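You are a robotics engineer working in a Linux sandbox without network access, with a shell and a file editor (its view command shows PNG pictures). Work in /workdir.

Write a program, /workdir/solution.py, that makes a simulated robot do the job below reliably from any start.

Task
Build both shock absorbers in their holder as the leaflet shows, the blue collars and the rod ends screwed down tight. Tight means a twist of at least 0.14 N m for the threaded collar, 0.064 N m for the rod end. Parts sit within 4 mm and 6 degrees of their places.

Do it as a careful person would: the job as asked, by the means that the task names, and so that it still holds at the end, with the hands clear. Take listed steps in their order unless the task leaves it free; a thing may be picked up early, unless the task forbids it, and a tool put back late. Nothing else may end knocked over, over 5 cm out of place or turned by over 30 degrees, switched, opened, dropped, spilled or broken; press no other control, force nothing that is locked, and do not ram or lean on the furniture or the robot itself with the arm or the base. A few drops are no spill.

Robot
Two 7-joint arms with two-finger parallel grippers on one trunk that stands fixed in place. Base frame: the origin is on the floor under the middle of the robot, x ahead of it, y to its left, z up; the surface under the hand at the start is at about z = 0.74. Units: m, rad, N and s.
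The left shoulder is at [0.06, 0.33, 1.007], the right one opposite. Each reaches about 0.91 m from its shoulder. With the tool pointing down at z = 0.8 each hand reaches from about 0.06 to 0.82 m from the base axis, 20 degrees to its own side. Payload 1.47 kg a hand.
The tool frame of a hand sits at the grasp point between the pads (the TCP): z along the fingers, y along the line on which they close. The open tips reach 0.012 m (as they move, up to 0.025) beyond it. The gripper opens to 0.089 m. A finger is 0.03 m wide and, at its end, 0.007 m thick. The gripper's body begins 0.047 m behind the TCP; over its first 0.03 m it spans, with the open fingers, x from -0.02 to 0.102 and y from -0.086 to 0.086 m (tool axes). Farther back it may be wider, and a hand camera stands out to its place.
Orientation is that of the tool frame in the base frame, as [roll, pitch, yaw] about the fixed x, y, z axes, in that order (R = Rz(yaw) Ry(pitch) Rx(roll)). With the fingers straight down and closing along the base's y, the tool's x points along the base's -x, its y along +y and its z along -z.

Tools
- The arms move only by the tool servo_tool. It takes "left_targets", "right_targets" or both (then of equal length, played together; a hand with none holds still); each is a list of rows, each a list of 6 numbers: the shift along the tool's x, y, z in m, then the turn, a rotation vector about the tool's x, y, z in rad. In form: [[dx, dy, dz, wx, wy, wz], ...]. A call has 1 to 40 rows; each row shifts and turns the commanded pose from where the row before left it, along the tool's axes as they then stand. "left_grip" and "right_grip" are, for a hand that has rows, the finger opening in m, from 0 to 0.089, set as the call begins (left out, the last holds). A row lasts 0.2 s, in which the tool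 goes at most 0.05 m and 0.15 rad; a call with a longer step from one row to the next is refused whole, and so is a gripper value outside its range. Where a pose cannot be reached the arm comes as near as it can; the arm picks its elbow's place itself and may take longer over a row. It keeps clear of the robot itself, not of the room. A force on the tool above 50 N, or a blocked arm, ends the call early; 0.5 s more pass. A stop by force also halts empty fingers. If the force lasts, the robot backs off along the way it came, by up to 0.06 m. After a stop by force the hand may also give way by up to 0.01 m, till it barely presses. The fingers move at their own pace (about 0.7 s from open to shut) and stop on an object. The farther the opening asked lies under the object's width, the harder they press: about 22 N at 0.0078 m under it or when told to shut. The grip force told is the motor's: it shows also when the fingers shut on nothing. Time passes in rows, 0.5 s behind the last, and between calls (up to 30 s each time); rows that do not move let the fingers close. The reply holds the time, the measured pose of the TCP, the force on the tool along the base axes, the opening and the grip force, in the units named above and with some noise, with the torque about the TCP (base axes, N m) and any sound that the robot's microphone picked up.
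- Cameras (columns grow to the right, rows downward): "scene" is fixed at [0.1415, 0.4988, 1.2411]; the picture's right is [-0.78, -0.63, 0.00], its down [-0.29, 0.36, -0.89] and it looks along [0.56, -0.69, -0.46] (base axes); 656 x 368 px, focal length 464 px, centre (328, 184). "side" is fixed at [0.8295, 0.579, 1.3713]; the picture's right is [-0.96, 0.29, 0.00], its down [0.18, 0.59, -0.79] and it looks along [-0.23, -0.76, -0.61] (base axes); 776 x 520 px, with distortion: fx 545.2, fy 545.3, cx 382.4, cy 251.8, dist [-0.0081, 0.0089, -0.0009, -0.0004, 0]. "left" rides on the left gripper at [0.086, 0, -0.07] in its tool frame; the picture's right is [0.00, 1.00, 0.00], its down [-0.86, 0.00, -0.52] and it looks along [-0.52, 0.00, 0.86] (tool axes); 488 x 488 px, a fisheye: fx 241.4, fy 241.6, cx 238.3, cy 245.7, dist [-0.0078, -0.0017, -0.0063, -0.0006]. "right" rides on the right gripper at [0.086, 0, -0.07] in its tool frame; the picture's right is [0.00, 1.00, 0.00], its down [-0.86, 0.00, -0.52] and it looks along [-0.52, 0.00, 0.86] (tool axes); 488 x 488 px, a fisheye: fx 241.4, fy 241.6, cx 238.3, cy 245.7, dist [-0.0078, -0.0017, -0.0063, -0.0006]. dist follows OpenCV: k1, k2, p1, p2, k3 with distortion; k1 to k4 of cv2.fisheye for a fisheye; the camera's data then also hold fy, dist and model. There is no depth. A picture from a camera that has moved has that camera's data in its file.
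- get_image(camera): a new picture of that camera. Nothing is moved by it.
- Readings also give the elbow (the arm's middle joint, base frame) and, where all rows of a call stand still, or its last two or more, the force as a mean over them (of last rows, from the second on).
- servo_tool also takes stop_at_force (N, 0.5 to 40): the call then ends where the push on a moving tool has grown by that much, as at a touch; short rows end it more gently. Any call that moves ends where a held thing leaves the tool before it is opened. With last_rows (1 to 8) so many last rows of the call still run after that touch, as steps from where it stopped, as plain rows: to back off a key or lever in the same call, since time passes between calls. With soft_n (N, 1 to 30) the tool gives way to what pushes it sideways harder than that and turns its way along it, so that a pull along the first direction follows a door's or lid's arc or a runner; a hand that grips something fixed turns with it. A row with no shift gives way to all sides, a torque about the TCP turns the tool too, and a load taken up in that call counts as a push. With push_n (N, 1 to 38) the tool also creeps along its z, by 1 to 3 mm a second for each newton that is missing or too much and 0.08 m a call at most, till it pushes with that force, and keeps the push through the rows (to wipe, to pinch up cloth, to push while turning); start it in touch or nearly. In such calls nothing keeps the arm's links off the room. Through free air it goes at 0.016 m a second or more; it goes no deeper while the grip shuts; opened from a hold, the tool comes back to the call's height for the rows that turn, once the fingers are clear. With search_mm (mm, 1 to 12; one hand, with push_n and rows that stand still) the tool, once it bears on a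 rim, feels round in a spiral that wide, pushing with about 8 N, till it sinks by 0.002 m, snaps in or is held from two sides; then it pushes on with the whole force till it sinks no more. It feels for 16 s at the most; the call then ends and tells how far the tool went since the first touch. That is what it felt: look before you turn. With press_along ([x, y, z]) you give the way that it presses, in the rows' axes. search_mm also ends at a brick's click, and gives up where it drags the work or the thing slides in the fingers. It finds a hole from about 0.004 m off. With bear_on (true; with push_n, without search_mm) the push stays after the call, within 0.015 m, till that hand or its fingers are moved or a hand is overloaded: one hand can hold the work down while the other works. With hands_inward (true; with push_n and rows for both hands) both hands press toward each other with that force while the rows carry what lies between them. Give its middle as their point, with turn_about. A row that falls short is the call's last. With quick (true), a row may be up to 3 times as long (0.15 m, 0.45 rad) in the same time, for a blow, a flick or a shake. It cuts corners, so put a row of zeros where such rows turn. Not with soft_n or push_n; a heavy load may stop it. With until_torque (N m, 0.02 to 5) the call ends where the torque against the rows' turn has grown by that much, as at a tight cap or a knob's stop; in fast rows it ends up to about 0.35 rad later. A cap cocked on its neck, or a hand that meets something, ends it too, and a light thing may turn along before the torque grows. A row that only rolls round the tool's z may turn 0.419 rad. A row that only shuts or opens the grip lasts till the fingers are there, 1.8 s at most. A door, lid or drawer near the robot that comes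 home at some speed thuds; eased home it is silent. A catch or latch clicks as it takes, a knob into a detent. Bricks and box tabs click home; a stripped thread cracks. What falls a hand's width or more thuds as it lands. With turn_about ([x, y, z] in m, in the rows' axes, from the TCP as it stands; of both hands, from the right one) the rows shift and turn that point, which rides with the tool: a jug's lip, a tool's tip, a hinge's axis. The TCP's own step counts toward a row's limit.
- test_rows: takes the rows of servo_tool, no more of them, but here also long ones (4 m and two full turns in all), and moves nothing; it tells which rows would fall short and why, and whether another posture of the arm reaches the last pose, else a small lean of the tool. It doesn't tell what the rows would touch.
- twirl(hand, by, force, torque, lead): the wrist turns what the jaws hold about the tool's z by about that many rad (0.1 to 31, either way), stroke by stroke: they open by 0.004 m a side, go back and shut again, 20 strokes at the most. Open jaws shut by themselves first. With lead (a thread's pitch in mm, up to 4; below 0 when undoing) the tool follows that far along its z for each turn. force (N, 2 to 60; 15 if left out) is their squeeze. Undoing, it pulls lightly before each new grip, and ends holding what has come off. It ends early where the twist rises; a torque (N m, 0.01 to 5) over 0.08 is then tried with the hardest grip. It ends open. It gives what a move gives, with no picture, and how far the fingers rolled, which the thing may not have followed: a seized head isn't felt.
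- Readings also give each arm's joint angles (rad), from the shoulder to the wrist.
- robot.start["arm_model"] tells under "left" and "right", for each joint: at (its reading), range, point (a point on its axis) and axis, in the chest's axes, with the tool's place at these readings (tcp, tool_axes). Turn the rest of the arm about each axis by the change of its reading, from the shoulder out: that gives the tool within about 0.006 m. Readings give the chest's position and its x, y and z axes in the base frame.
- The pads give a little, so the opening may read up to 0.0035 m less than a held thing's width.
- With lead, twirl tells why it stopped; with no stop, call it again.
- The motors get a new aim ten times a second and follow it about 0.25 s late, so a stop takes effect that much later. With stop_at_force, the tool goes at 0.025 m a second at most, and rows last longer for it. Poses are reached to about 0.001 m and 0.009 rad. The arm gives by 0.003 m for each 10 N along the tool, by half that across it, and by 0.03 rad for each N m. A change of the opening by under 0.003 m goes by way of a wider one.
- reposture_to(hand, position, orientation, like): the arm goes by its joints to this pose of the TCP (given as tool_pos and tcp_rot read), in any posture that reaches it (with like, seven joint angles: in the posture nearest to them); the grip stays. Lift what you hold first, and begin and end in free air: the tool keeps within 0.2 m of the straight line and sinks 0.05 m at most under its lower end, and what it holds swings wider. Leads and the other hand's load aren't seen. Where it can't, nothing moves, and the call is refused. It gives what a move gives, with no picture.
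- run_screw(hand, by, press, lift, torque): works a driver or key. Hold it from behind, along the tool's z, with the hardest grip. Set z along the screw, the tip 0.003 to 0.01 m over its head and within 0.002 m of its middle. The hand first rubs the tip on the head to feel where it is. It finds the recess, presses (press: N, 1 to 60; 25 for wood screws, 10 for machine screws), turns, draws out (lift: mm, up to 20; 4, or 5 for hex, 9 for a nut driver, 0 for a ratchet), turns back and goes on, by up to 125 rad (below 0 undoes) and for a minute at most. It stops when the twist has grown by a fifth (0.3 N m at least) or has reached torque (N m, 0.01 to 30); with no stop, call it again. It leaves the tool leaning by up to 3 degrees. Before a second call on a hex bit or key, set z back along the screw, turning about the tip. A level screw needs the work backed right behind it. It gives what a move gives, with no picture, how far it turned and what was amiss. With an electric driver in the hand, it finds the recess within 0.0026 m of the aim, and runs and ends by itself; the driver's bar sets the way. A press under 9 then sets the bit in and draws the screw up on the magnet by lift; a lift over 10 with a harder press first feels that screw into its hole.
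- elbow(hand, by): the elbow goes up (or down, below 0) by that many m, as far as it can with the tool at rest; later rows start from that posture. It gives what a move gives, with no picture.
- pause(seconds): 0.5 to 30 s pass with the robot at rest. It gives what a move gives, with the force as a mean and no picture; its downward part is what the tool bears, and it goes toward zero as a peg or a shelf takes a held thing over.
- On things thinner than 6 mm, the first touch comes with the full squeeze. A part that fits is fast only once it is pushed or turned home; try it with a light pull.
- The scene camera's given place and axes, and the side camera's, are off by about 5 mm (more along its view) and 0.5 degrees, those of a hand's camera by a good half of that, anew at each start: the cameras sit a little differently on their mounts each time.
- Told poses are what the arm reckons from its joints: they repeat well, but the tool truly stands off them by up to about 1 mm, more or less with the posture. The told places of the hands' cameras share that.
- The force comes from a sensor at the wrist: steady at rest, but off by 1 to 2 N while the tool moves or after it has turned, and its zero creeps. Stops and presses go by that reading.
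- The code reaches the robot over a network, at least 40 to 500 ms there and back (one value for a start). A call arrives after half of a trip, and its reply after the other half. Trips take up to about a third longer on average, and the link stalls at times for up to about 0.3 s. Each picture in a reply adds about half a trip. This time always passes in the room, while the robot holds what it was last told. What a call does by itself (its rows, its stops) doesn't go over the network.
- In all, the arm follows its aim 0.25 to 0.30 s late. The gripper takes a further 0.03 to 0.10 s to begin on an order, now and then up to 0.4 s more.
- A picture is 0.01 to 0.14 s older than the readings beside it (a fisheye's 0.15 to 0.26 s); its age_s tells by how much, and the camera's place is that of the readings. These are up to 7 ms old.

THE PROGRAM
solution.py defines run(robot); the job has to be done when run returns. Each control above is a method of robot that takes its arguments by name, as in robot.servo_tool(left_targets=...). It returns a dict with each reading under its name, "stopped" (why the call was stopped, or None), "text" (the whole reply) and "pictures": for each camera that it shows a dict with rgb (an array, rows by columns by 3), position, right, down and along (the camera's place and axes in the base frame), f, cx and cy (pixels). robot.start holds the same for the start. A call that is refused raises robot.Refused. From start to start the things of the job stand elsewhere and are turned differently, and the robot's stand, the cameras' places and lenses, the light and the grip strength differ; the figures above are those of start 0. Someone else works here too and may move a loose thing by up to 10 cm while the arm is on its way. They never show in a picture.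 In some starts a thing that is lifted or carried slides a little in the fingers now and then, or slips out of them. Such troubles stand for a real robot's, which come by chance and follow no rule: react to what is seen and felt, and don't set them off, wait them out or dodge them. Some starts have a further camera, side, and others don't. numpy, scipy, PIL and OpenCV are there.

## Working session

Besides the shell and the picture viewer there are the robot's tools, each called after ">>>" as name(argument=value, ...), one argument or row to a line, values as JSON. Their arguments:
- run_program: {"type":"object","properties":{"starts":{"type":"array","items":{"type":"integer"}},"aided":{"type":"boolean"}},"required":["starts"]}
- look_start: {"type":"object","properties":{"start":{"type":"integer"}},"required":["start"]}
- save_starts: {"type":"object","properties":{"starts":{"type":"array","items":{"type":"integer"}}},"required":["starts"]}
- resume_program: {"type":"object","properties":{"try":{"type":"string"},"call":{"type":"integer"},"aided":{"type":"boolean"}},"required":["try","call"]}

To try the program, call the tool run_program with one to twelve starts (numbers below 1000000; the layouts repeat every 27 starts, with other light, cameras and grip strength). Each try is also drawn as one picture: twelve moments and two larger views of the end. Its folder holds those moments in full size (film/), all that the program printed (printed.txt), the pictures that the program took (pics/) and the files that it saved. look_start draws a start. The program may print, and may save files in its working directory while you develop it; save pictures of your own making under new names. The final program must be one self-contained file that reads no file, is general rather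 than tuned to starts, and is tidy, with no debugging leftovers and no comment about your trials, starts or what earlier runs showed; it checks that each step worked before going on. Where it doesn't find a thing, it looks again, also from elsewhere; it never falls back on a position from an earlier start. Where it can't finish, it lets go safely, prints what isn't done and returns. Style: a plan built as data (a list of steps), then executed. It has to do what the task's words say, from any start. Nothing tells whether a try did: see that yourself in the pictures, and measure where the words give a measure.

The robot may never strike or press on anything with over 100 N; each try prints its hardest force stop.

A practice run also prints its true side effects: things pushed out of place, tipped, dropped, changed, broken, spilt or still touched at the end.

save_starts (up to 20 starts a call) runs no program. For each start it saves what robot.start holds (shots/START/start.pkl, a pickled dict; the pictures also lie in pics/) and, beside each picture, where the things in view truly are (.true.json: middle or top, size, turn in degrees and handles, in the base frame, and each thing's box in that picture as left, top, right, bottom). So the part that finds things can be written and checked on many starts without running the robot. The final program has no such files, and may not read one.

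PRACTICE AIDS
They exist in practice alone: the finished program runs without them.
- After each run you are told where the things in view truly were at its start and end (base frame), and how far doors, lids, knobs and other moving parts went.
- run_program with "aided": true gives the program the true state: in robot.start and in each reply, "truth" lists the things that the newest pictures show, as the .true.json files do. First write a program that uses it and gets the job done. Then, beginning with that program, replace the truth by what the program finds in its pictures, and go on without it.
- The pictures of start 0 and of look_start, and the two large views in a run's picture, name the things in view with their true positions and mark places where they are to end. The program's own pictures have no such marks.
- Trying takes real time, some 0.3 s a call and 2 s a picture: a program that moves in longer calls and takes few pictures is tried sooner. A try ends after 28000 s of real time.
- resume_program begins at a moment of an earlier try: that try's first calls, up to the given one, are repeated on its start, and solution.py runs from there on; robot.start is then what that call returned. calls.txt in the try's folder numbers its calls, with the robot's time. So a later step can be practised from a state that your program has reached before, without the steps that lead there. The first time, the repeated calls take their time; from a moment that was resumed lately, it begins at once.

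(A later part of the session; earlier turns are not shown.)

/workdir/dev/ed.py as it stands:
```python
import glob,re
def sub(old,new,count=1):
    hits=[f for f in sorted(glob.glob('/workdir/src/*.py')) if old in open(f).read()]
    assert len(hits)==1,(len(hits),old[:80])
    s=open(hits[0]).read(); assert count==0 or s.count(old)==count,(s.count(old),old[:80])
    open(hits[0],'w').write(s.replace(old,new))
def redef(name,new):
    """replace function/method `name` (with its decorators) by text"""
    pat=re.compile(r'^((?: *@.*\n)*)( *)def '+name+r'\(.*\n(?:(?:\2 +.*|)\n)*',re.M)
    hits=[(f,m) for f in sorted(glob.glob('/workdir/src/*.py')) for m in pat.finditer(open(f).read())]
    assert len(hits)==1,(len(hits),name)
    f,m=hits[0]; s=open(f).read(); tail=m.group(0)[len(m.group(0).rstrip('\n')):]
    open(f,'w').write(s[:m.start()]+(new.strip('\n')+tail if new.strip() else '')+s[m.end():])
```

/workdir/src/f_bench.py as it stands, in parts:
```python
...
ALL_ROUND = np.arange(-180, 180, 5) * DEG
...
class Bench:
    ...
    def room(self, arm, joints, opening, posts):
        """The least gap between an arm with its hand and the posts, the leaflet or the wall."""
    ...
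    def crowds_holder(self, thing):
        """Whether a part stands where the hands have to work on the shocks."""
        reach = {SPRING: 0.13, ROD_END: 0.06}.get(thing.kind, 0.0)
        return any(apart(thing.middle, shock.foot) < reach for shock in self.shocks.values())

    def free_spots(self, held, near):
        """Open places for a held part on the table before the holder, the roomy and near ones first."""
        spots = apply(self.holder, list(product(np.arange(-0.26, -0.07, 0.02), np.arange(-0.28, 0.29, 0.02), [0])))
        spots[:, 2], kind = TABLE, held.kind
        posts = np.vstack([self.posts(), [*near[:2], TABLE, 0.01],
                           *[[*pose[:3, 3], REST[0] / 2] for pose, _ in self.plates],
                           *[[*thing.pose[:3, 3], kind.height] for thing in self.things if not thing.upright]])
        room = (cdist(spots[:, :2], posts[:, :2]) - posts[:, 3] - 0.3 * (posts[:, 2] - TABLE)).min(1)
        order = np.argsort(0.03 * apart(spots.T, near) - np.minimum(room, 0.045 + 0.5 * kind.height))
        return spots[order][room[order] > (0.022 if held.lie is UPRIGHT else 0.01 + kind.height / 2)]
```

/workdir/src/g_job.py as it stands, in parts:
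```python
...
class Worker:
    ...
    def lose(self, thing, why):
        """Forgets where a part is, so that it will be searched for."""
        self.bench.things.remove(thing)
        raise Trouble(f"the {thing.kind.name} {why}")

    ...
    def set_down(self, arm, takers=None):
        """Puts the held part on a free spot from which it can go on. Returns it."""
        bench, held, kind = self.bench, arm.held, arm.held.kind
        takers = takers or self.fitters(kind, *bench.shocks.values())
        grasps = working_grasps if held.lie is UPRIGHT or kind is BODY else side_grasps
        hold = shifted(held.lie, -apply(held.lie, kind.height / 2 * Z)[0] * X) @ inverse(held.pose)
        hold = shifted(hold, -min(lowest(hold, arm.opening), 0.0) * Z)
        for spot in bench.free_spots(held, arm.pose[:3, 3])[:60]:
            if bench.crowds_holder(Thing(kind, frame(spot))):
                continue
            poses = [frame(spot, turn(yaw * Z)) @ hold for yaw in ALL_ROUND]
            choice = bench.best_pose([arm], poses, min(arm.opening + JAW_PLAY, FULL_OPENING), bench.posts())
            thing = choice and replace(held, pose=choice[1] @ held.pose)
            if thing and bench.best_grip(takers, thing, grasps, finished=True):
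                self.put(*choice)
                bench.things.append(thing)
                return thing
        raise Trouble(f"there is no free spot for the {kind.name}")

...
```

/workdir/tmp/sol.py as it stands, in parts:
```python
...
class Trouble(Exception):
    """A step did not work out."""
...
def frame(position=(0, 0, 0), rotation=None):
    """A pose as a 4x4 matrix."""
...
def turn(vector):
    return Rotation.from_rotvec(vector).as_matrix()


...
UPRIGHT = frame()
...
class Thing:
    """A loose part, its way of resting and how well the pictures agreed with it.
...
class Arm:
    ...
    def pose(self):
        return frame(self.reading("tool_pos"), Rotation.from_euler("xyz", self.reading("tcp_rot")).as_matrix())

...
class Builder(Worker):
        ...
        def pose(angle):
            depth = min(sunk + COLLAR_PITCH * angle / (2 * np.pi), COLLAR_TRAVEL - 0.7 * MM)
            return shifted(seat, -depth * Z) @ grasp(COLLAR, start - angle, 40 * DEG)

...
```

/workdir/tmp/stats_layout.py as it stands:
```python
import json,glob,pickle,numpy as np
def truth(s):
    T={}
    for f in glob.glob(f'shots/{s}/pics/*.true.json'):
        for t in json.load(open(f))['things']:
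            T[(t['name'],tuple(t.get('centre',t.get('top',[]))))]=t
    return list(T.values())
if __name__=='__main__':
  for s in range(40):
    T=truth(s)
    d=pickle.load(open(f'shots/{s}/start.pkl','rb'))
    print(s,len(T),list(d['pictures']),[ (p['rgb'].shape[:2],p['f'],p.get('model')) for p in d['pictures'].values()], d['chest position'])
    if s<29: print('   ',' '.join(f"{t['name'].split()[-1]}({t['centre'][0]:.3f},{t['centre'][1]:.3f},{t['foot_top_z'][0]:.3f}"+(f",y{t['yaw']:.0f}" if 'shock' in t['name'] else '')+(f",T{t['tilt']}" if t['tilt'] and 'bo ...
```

```bash
cd /workdir && for r in 320 326; do grep -B7 -A1 "sits badly\|something beside" runs/036_start$r/calls.log | grep -v "repos\|get_image" | cut -c1-175 | sed 's/stops so far.*//'; echo; done
```

```text
508 t967.5 servo r n=9 p[691.1,-403.0,896.4] az-75.1 l40.0 F[-0.7,0.2,0.2] T[-0.01,-0.07,0.05] w16.0/27.8 
# fit 0.44 moved [-0.2  0.7  0. ] [0. 0. 0.]
# hold bump stop [635.0, -119.3, 892.7] z[-0.002, -0.001, 1.0] yaw-179.8 err[-0.0, -1.3, -0.3] true yaw-66.0 tilt0
# PRINT fit the right bump stop: the bump stop sits badly in the fingers
512 t974.8 servo r n=2 p[636.2,-124.4,939.7] az105.0 l40.0 F[0.4,-0.2,0.8] T[-0.08,0.08,0.08] w16.0/28.1 
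--
520 t993.0 servo l n=1 grip=0.0288 p[524.7,-122.1,803.0] az15.1 l40.0 F[0.0,-0.2,0.4] T[0.0,0.05,0.01] w28.5/0.0 
# fit 1.00 moved [0.6 1.4 0. ] [0. 0. 0.]
# sight bump stop True [530.9, -118.9, 740.0] z[0.0, 0.0, 1.0] yaw-180.0 err[-0.1, 0.1, 0.0] true yaw-66.0 tilt0
522 t993.9 servo l n=1 p[525.0,-120.9,788.9] az15.1 l40.1 F[-0.3,0.3,0.1] T[-0.04,-0.03,-0.05] w28.5/0.1 
523 t995.6 servo l n=5 stop_at_force=4 p[525.3,-119.9,776.7] az15.0 l40.0 F[0.3,0.3,0.4] T[-0.04,0.08,-0.03] w28.5/0.0 stopped=stopped in row 5 (left hand): the force on the t
# PRINT fit the right bump stop: the bump stop has something beside it that stops the fingers
524 t999.6 servo l n=17 p[524.7,-120.0,940.3] az15.0 l40.0 F[0.4,0.2,0.6] T[-0.03,0.11,-0.01] w28.5/0.0 
--
809 t1659.1 servo r n=1 grip=0.0 p[663.2,-355.1,770.8] az-104.4 l0.1 F[0.3,0.2,0.0] T[-0.03,0.05,0.0] w12.8/27.8 
810 t1660.7 servo r n=3 p[662.3,-355.1,810.5] az-104.4 l0.1 F[0.0,-0.3,-0.2] T[0.04,0.0,0.0] w12.8/27.4 
812 t1666.4 servo r n=2 p[638.8,-116.7,924.1] az121.6 l0.1 F[0.0,0.2,0.1] T[-0.03,0.0,0.0] w12.8/27.8 
# fit 0.44 moved [ 0.8 -1.  -0. ] [0. 0. 0.]
# hold rod end [638.6, -116.6, 893.3] z[0.004, -0.0, 1.0] yaw31.7 err[0.7, -0.6, -0.2] true yaw119.0 tilt0
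# PRINT start the right rod end: the rod end sits badly in the fingers
814 t1667.6 servo r n=2 p[638.6,-116.5,940.3] az121.6 l0.1 F[0.3,0.1,0.0] T[-0.01,0.05,0.0] w12.8/27.8 

441 t1057.0 servo l n=1 grip=0.0 p[531.6,-100.6,771.0] az14.9 l39.9 F[0.4,-0.1,-0.2] T[0.01,0.03,0.02] w15.9/27.6 
442 t1059.6 servo l n=5 p[531.7,-100.4,836.2] az14.9 l39.9 F[0.6,-0.2,-0.3] T[0.02,0.04,0.03] w15.9/28.1 
444 t1067.2 servo l n=4 p[630.1,-44.0,924.0] az-90.2 l40.2 F[0.8,0.4,-0.3] T[0.0,0.1,-0.11] w15.9/28.0 
# fit 0.37 moved [-0.   0.4 -0. ] [0. 0. 0.]
# hold bump stop [630.1, -50.3, 893.0] z[-0.002, 0.006, 1.0] yaw-105.1 err[1.1, 0.7, 0.0] true yaw-172.0 tilt0
# PRINT fit the left bump stop: the bump stop sits badly in the fingers
446 t1069.4 servo l n=2 p[629.2,-43.3,940.4] az-90.2 l39.7 F[0.4,0.4,-0.1] T[0.01,0.05,-0.06] w15.9/27.7 
```

```bash
cd /workdir && time ./mockall 2>&1 | cut -c1-150 | tail -40
```

```text
0 ok 4; 2 ok 1; 4 ok 1; 6 ok 2; 8 ok 1; 10 ok 2; 12 ok 2; 14 ok 3; 16 ok 3; 18 ok 2; 20 ok 1; 22 ok 3; 24 ok 2; 26 ok 1; 1 ok 1; 3 ok 1; 5 ok 3; 7 ok 
real	2m53.187s
user	5m37.519s
sys	0m0.354s
```

```bash
cd /workdir && cat tmp/m2.txt; echo; cat dev/mock.py | cut -c1-240
```

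```text
1 ok 1; 3 ok 1; 5 ok 3; 7 ok 3; 9 ok 1; 11 ok 3; 13 ok 1; 15 ok 3; 17 ok 1; 19 ok 4; 21 ok 2; 23 ok 2; 25 ok 2; 
"""kinematic mock: checks planning on saved layouts. ./py dev/mock.py 0 1 2"""
from tools import *
import sys,time; sys.path.insert(0,'tmp')
from stats_layout import truth
S=lib(); globals().update({k:v for k,v in vars(S).items() if not k.startswith('__')})
class Rob:
    class Refused(Exception): pass
    def __init__(s,n):
        s.start=pickle.load(open(f'shots/{n%27}/start.pkl','rb')); s.c={h:Chain(s.start,h) for h in HANDS}; s.q={h:np.array(s.start[h+'_joint angles']) for h in HANDS}
        s.aim={h:s.c[h].forward(s.q[h])[0] for h in HANDS}; s.w={h:0.089 for h in HANDS}; s.t=0; s.rep=0; s.tw=0; s.wall=(1,''); s.start.update(s.rd())
    def rd(s,st=None):
        r={'stopped':st}
        for h in HANDS:
            p=s.c[h].forward(s.q[h])[0]; r.update({h+'_tool_pos':p[:3,3],h+'_tcp_rot':Rotation.from_matrix(p[:3,:3]).as_euler('xyz'),h+'_joint angles':s.q[h],h+'_gripper_width':s.w[h],h+'_wrist_force':[0,0,0],h+'_finger_force':0,h+'_wrist_t
        return r
    def servo_tool(s,**k):
        h='left' if 'left_targets' in k else 'right'; s.t+=0.9; a=B.arms[h=='right']
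        s.tw=k.get(h+'_grip')==0 and len(k[h+'_targets'])>2
        if h+'_grip' in k: s.w[h]=max(k[h+'_grip'],s.kind.width)
        if 'until_torque' in k: return s.rd('torque measured one')
        for r in k[h+'_targets']:
            z=s.aim[h][2,3]; s.aim[h]=s.aim[h]@frame(r[:3],turn(r[3:])); q=s.c[h].follow(s.q[h],s.aim[h],20); s.t+=0.2
            if q is not None: s.q[h]=q; s.gap(h,q)
            if 'stop_at_force' in k and a.held:
                p=(s.aim[h]@a.held.pose)[:3,3]
                if any(apart(p,sh.foot)<0.005 for sh in B.bench.shocks.values()) and (p[2]<TABLE+a.held.kind.seat or s.aim[h][2,3]>z): return s.rd('touch')
        return s.rd('torque' if 'until_torque' in k else None)
    def gap(s,h,q):
        p,pts,ax=s.c[h].forward(q); s.wall=min(s.wall,(round((pts[3]-0.086*ax[3])[1]-0.043-H[n][1]+0.44,3),cur))
    def reposture_to(s,hand,position,orientation,like):
        [s.gap(hand,q) for q in np.linspace(s.q[hand],like,10)]
        s.t+=1.14*np.abs(s.q[hand]-like).max()-3.1; s.q[hand]=np.array(like); s.aim[hand]=s.c[hand].forward(s.q[hand])[0]; s.t+=4; s.rep+=1+100*bool(B.arms[hand=='right'].held); return s.rd()
    def twirl(s,**k): return s.rd('torque asked for')
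class V: pass
def look(a): v=V(); v.tool=a.pose; return v
Arm.look=look; S.fit=lambda v,o,g,*a,**k:(1.0,g); Builder.holds_fast=lambda *a:True; Worker.sight=lambda *a:True
H=pickle.load(open('tmp/holders.pkl','rb'))
LEAF={10:(162,-7,.5),5:(155,-25,-3.5),11:(167,51,1),14:(147,37,2.5),9:(165,-51,1.3),12:(158,-1,3.3),0:(152,-14,3.5),6:(156,-8,0),4:(151,-2,.5),7:(162,14,1),21:(146,-12,1.7)}
_truth=truth; LAY={}
def truth(n): return LAY[n] if n in LAY else _truth(n)
def invent(n):
    g=np.random.default_rng(n); H[n]=[(0.63,-0.06),(0.63,-0.06),(0.63,-0.11),(0.63,-0.16),(0.68,-0.11)][g.integers(5)]; LEAF[n]=x,y,w=(g.uniform(146,168),g.normal(0,30),g.normal(0,2))
    ALL=[(t['name'],np.array(t['centre'][:2])-H[m],t['yaw']) for m in range(27) for t in _truth(m)]; L=LAY[n]=[]
    P=np.array([[0,y_,.03] for y_ in (-.055,0,.055)]+[[.11,s*.262,.01] for s in (1,-1)]+[[x_,.378,0] for x_ in np.arange(.01,.14,.01)]+[[-.05,.41,.017]])
    for k in KINDS:
        for side in (1,-1):
            C=[a for a in ALL if (a[0]=='shock body')==(k is BODY) and a[0]!='shock rest' and (k is not BODY or a[1][1]*side>0)]
            while True:
                _,d,yaw=C[g.integers(len(C))]; d=d+g.normal(0,.008 if k is BODY else .025,2); yaw=yaw+g.normal(0,5)
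                Q=np.array([[*(d+level((yaw+90)*DEG)[:2]*s),.016 if s<.02 else .003] for s in np.linspace(-.06,.065,9)] if k is BODY else [[*d,k.width/2]])
                if (cdist(P[:,:2],Q[:,:2])-P[:,2:]-Q[:,2]).min()>.022 and abs(d[1])<.375 and (Q[:,0].max()<x*MM-.012-k.width/2-w*DEG*d[1] or abs(d[1]-y*MM)>.24+k.width/2) and d[0]+H[n][0]<.875: break
            P=np.vstack([P,Q]); L.append({'name':k.name,'centre':[*(d+H[n]),0],'yaw':yaw})
def survey(s):
    for a in s.arms: a.swing(a.parking)
    h=frame([*H[n],TABLE]); s.bench=Bench(h,h@frame(0.135*X),0.31)
    assert sum(len(s.tour(a)) for a in s.arms[::-1])==16
    x,y,w=LEAF.get(n,(166,0,0)); s.bench=b=Bench(h,h@frame([x*MM,y*MM,0],turn(w*DEG*Z)))
    for k in KINDS:
        for t in truth(n):
            if t['name']==k.name:
                yaw=(t['yaw']+90)*DEG; c=np.array([*t['centre'][:2],TABLE])-(0.048*level(yaw) if k is BODY else 0)
                b.things.append(Thing(k,frame(b.ground(c),turn(yaw*Z))@k.lies[0],k.lies[0]))
    m=((abs(b.x-0.11)<0.015)&(abs(abs(b.y)-0.262)<0.015))|((abs(b.x-0.07)<0.06)&(abs(b.y-0.378)<0.008))|((abs(b.x+0.05)<0.017)&(abs(b.y-0.41)<0.017))
    b.note_clutter({'a':m*1.0})
Worker.survey=survey
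om=Worker.move_into_the_open
def mv(s,t): log.append(t.kind.name.split()[-1][:3]+('' if cur=='make room' else '*')); return om(s,t)
Worker.move_into_the_open=mv
osp=Builder.stroke_poses
def sp(s,sh): r=osp(s,sh); return r
Builder.stroke_poses=sp
import os
MODE=os.environ.get('MODE','')
if 'roll' in MODE:
    osb=Builder.stand_body
    def sb(s,h):
        g=s.arms[HANDS.index(h)]; a=s.other(g); s.fetch(BODY,s.bench.shocks[h],[g]); s.hand_over(g,TUBE_GRASPS[a.hand]); a.held.strayed=True; osb(s,h)
    Builder.stand_body=sb
if 'top' in MODE:
    on=Worker.nearest; done=set()
    def ne(s,k,sh):
        t=on(s,k,sh)
        if k is not BODY and (n,cur) not in done and t.upright:
            done.add((n,cur)); rng=np.random.default_rng(len(done))
            if rng.random()<(1 if k in (SPRING,ROD_END) else 0.3):
                for _ in range(30):
                    yaw=rng.random()*7; p=frame(s.bench.ground(t.middle+level(yaw)*k.height*0.7+rng.normal(0,0.01,3)),turn(yaw*Z))@k.lies[1]; P=s.bench.posts([t]); Q=np.array(posts_of(k.drums,p))
                    if (cdist(P[:,:2],Q[:,:2])-P[:,3:]-Q[:,3]).min()>0 and Q[:,0].max()<H[n][0]+0.15: t.pose,t.lie,t.strayed=p,k.lies[1],True; break
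        return t
    Worker.nearest=ne
if 'inv' in MODE:
    S.TURN_SIGN=int(os.environ.get('TS',1))
    on=Worker.nearest; done=set()
    def ne(s,k,sh):
        t=on(s,k,sh)
        if k in (COLLAR,CUP) and (n,cur) not in done: done.add((n,cur)); t.inverted=True
        return t
    Worker.nearest=ne
    S.print=lambda *a:'upside' in a[0] or print(*a)
for n in map(int,sys.argv[1:]):
    if n>=100: invent(n)
    r=Rob(n); B=Builder(r); log=[]; t0=time.time(); ok=True
    for st in make_plan():
        cur=st.title; r.kind=next((k for k in KINDS if k.name.split()[-1] in cur and not(k is SPRING and 'cup' in cur)),BODY)
        op=Worker.pick
        def pk(s,t,*a): r.kind=t.kind; return op(s,t,*a)
        Builder.pick=pk; st.attempts=2
        if 'roll' in MODE and 'collar' in cur: break
        if MODE and 'tighten' in cur: continue
        if not carry_out(B,st): ok=False; break
    if not ok:
        for t in B.bench.loose(r.kind):
            for a in B.arms:
                o=[]
                for g in (working_grasps if r.kind is BODY else carrying_grasps)(t):
                    q=a.chain.posture(t.pose@g); hi=a.chain.posture(at_least(t.pose@g,0.2))
                    if q is not None: o.append((*[round(B.bench.room(a,q,jaw_opening(r.kind),p)/MM) for p in (B.bench.posts([t]),B.bench.posts(B.bench.things),B.bench.posts()[:0])],int(hi is not None)))
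                print('  ',t.middle.round(3),a.hand,round(heading(t.pose[:3,2])/DEG),sorted(o)[::-1][:4])
    print(n,'ok' if ok else f'FAIL {H[n]} {np.round(LEAF.get(n,0))}',*([f'wall{r.wall}'] if r.wall[0]<0.003 else []),len(log),end='; ' if ok else '\n')
```

```bash
cd /workdir && sed -i 's/(1 if k in (SPRING,ROD_END) else 0.3)/1/' dev/mock.py && (time MODE=top timeout 560 ./mockall 0 15) 2>&1 | cut -c1-260 | uniq | tail -30
```

```text
   [ 0.716 -0.129  0.756] right 0 [(20, 20, 39, 1), (19, 19, 52, 1), (19, 19, 44, 0), (19, 19, 39, 1)]
1 FAIL (0.63, -0.06) 0 13
3 ok 18; fit the left spring cup: the spring cup had to be pulled into the open
Traceback (most recent call last):
  File "/workdir/dev/mock.py", line 110, in <module>
    if not carry_out(B,st): ok=False; break
           ~~~~~~~~~^^^^^^
  File "/workdir/tmp/sol.py", line 1866, in carry_out
    step.action(builder, *step.arguments)
    ~~~~~~~~~~~^^^^^^^^^^^^^^^^^^^^^^^^^^
  File "/workdir/tmp/sol.py", line 1711, in slide_on
    arm = self.fetch(kind, shock, self.fitters(kind, shock))
  File "/workdir/tmp/sol.py", line 1510, in fetch
    return self.pick(self.free_up(self.nearest(kind, shock), arms), arms, working_grasps)
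                                  ~~~~~~~~~~~~^^^^^^^^^^^^^
  File "/workdir/dev/mock.py", line 82, in ne
    t=on(s,k,sh)
  File "/workdir/tmp/sol.py", line 1463, in nearest
    self.search()
    ~~~~~~~~~~~^^
  File "/workdir/tmp/sol.py", line 1325, in search
    layers = top_view(views, 0.01)
  File "/workdir/tmp/sol.py", line 530, in top_view
    pixels = np.float32(view.project(points))
                        ^^^^^^^^^^^^
AttributeError: 'V' object has no attribute 'project'

real	1m4.530s
user	1m53.211s
sys	0m0.162s
```

```bash
cd /workdir && python3 - <<'E'
s=open('dev/mock.py').read()
s=s.replace("import os\n","import os\ndef lose(s,t,why): raise Trouble(f'{t.kind.name} {why}')\nWorker.lose=lose\n").replace("st.attempts=2","st.attempts=3")
open('dev/mock.py','w').write(s)
E
(time MODE=top timeout 570 ./mockall 0 19) 2>&1 | cut -c1-200 | uniq | tail -40
```

```text
0 ok 16; 2 ok 17; fit the right collar: threaded collar had to be pulled into the open
4 ok 16; start the right rod end: there is no free spot for the rod end
start the right rod end: there is no free spot for the rod end
6 FAIL (0.63, -0.16) [156  -8   0] 15
8 ok 16; 10 ok 17; fit the left collar: threaded collar had to be pulled into the open
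fit the left spring cup: spring cup had to be pulled into the open
12 ok 18; 14 ok 16; 16 ok 17; 18 ok 18; start the left rod end: there is no free spot for the rod end
start the left rod end: there is no free spot for the rod end
   [ 0.716 -0.129  0.756] left 0 [(2, 2, 34, 1), (-10, -10, 37, 1), (-10, -10, 37, 0), (-11, -11, 49, 0)]
   [ 0.716 -0.129  0.756] right 0 [(20, 20, 39, 1), (19, 19, 52, 1), (19, 19, 44, 0), (19, 19, 39, 1)]
1 FAIL (0.63, -0.06) 0 13
3 ok 18; fit the left spring cup: spring cup had to be pulled into the open
start the right rod end: there is no free spot for the rod end
5 FAIL (0.63, -0.06) [155. -25.  -4.] 18
fit the right spring cup: spring cup had to be pulled into the open
7 ok 15; 9 ok 16; 11 ok 18; 13 ok 15; 15 ok 20; 17 ok 16; 19 ok 17; 

real	3m27.378s
user	6m46.688s
sys	0m0.284s
```

```bash
cd /workdir && cat > tmp/e.py <<'E'
from ed import *
sub('''        for spot in bench.free_spots(held, arm.pose[:3, 3])[:60]:
            if bench.crowds_holder(Thing(kind, frame(spot))):
                continue
            poses = [frame(spot, turn(yaw * Z)) @ hold for yaw in ALL_ROUND]
''','''        for yaws, spot in product([ALL_ROUND, *np.split(ALL_ROUND, 8)], bench.free_spots(held, arm.pose[:3, 3])[:40]):
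            poses = [frame(spot, turn(yaw * Z)) @ hold for yaw in yaws]
''')
sub('''        return spots[order][room[order] > (0.022 if held.lie is UPRIGHT else 0.01 + kind.height / 2)]
''','''        roomy = spots[order][room[order] > (0.022 if held.lie is UPRIGHT else 0.01 + kind.height / 2)]
        return [spot for spot in roomy if not self.crowds_holder(Thing(kind, frame(spot)))]
''')
E
./py tmp/e.py && ./fin && (MODE=top ./py dev/mock.py 1 5 & MODE=top ./py dev/mock.py 6 20; wait) 2>&1 | cut -c1-200
```

```text
unused ['__call__'] 1882
fit the left collar: threaded collar had to be pulled into the open
6 ok 16; fit the left preload spacer: preload spacer had to be pulled into the open
20 ok 17; start the right rod end: rod end had to be pulled into the open
1 ok 15; 5 ok 19; 
```

```bash
cd /workdir && (timeout 280 ./mockall 0 26; echo; timeout 290 ./mockall 100 135) 2>&1 | tr ';' '\n' | grep -v " ok [0-9]*$" | cut -c1-200 | uniq | tail -20; cat tmp/m1.txt tmp/m2.txt | grep -o " ok " | wc -l
```

```text
 

 114 ok wall(np.float64(-0.084), 'look over the bench') 0
 118 ok wall(np.float64(-0.035), 'look over the bench') 1
 
36
```

```bash
cd /workdir && ./fin && cp solution.py keep/v037.py && diff keep/v033.py solution.py | grep '^>' | cut -c3-; rm -f runs/02*/calls.pkl runs/030*/calls.pkl
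```

```text
unused ['__call__'] 1882
from functools import lru_cache, partial
    lies are its poses at rest: first the usual one, then flat on the table, then any others.
        if abs(in_tool[1, 2]) < 0.2:
            return self.narrowest, self.widest
        return min(0.7 * self.height, self.narrowest), np.hypot(self.height, self.widest)
SPRING = kind_in_mm("coil spring", [Drum("red", 15.3, 0, 75, bore=13.1)],
                    [UPRIGHT, lying(15.3, 37), lying(27, 37, 20), lying(37, 37, 45)],
    def unpropped(self):
        """Its way of resting if nothing held it up."""
        return self.kind.lies[1] if self.kind in (BODY, SPRING) and not self.upright else self.lie

    @property
    def footing(self):
        """The pose of the ground under it."""
        return self.pose @ inverse(self.lie)

    @property
    if kind is SPRING and not thing.upright:
        return locate(views, kind, thing.lie, thing.footing[:3, 3])
    views, footing = best_views(views, kind, thing.middle)[:3], thing.footing
    if kind is BODY and thing.score > SURE and views:
        thing.pose = fit(views, drums_outline(kind.face), thing.pose, doubt)[1]
FULL_OPENING = 0.089
def lowest(pose, opening):
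    """The height of the lowest point of the hand and the wrist."""
    return min(apply(pose, hand_points(round(opening / MM)))[:, 2].min(), apply(pose, -0.2 * Z)[2] - 1.3 * LINK_RADIUS)


            options[f"{self.hand}_grip"] = float(np.clip(grip, 0, FULL_OPENING))
    return [inverse(thing.unpropped) @ grasp(prone, azimuth, lean * DEG)
            for azimuth in (0, np.pi) for lean in (0, 20, 40)]
    return [inverse(thing.unpropped) @ frame(aside * thing.kind.width * Y) @ grasp(prone, azimuth * DEG, lean * DEG)
def corner_grasps(thing, edge_height):
    """Grasps from all sides with the pads' lower edges at a height over a part's middle, so that they stop short."""
    kind, grasps = thing.as_gripped if thing.upright else replace(thing.kind, grip_at=MM), []
    for azimuth, (lean, roll) in product(ALL_ROUND[::3], DEG * np.array([(18, 0), (27, 0), (45, 0), (28, 180)])):
        back = (edge_height - MM) / np.tan(lean) * level(azimuth)
        grasps.append(inverse(thing.lie) @ shifted(grasp(kind, azimuth, lean), -back) @ frame(rotation=turn(roll * Z)))
    return grasps


CORNER_GRASPS = [partial(corner_grasps, edge_height=height * MM) for height in (1, 4, 7, 9, 11)]


    across = 0.0 if grasps is end_grasps else max(2 * drum.radius * MM for drum in kind.drums)
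    along = kind.height if grasps in (end_grasps, *CORNER_GRASPS) else 0.0
    return min(JAW_PLAY + np.hypot(across, along), FULL_OPENING)
        built_in = [shock.foot for shock in self.shocks.values() if kind in shock.parts]
            known = [other.middle for other in self.loose(kind)] + built_in
            new = all(apart(thing.middle, place) > 0.9 * kind.width for place in known)
        low = arm.chain.posture(pose) if lowest(pose, opening) > TABLE - 2 * MM else None
        roomy = spots[order][room[order] > (0.022 if held.lie is UPRIGHT else 0.01 + kind.height / 2)]
        return [spot for spot in roomy if not self.crowds_holder(Thing(kind, frame(spot)))]
        spot = thing.footing[:3, 3]
            depth = top - lowest(pose, opening)
        arm.held = replace(thing, pose=inverse(arm.pose) @ thing.pose, lie=thing.unpropped)
    def set_down(self, arm, takers=None):
        takers = takers or self.fitters(kind, *bench.shocks.values())
        grasps = working_grasps if held.lie is UPRIGHT or kind is BODY else side_grasps
        hold = shifted(held.lie, -apply(held.lie, kind.height / 2 * Z)[0] * X) @ inverse(held.pose)
        hold = shifted(hold, -min(lowest(hold, arm.opening), 0.0) * Z)
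        for yaws, spot in product([ALL_ROUND, *np.split(ALL_ROUND, 8)], bench.free_spots(held, arm.pose[:3, 3])[:40]):
            poses = [frame(spot, turn(yaw * Z)) @ hold for yaw in yaws]
            choice = bench.best_pose([arm], poses, min(arm.opening + JAW_PLAY, FULL_OPENING), bench.posts())
            if thing and bench.best_grip(takers, thing, grasps, finished=True):
    def blocker(self, thing, free):
        """The nearest that can be moved of the fewest neighbours without which a part is free, or None."""
        if not free(without=around):
            return None
            if free(without=around - {one}):
        return next(filter(self.way_to_move, sorted(around, key=distance)), None)

    def pull_out(self, thing, takers):
        """Moves a part into the open by whatever grip there is. It may turn in the fingers, so it is searched for."""
        for grasps in (working_grasps, top_grasps) if thing.kind is BODY else CORNER_GRASPS:
            if self.bench.best_grip(self.arms, thing, grasps):
                self.lose(self.set_down(self.pick(thing, self.arms, grasps), takers), "had to be pulled into the open")
        blocker = self.blocker(thing, partial(self.bench.best_grip, self.arms, thing, grasps))
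        if blocker is None:
            self.lose(thing, "lies where there is no room to grip it")
        self.move_into_the_open(blocker)
        def free(without):
            return self.bench.best_grip(arms, thing, without=without) or self.way_to_move(thing, without)

            elif ready:
            elif blocker := self.blocker(thing, free):
                self.move_into_the_open(blocker)
            else:
                self.pull_out(thing, arms)
    attempts: int = 12
```

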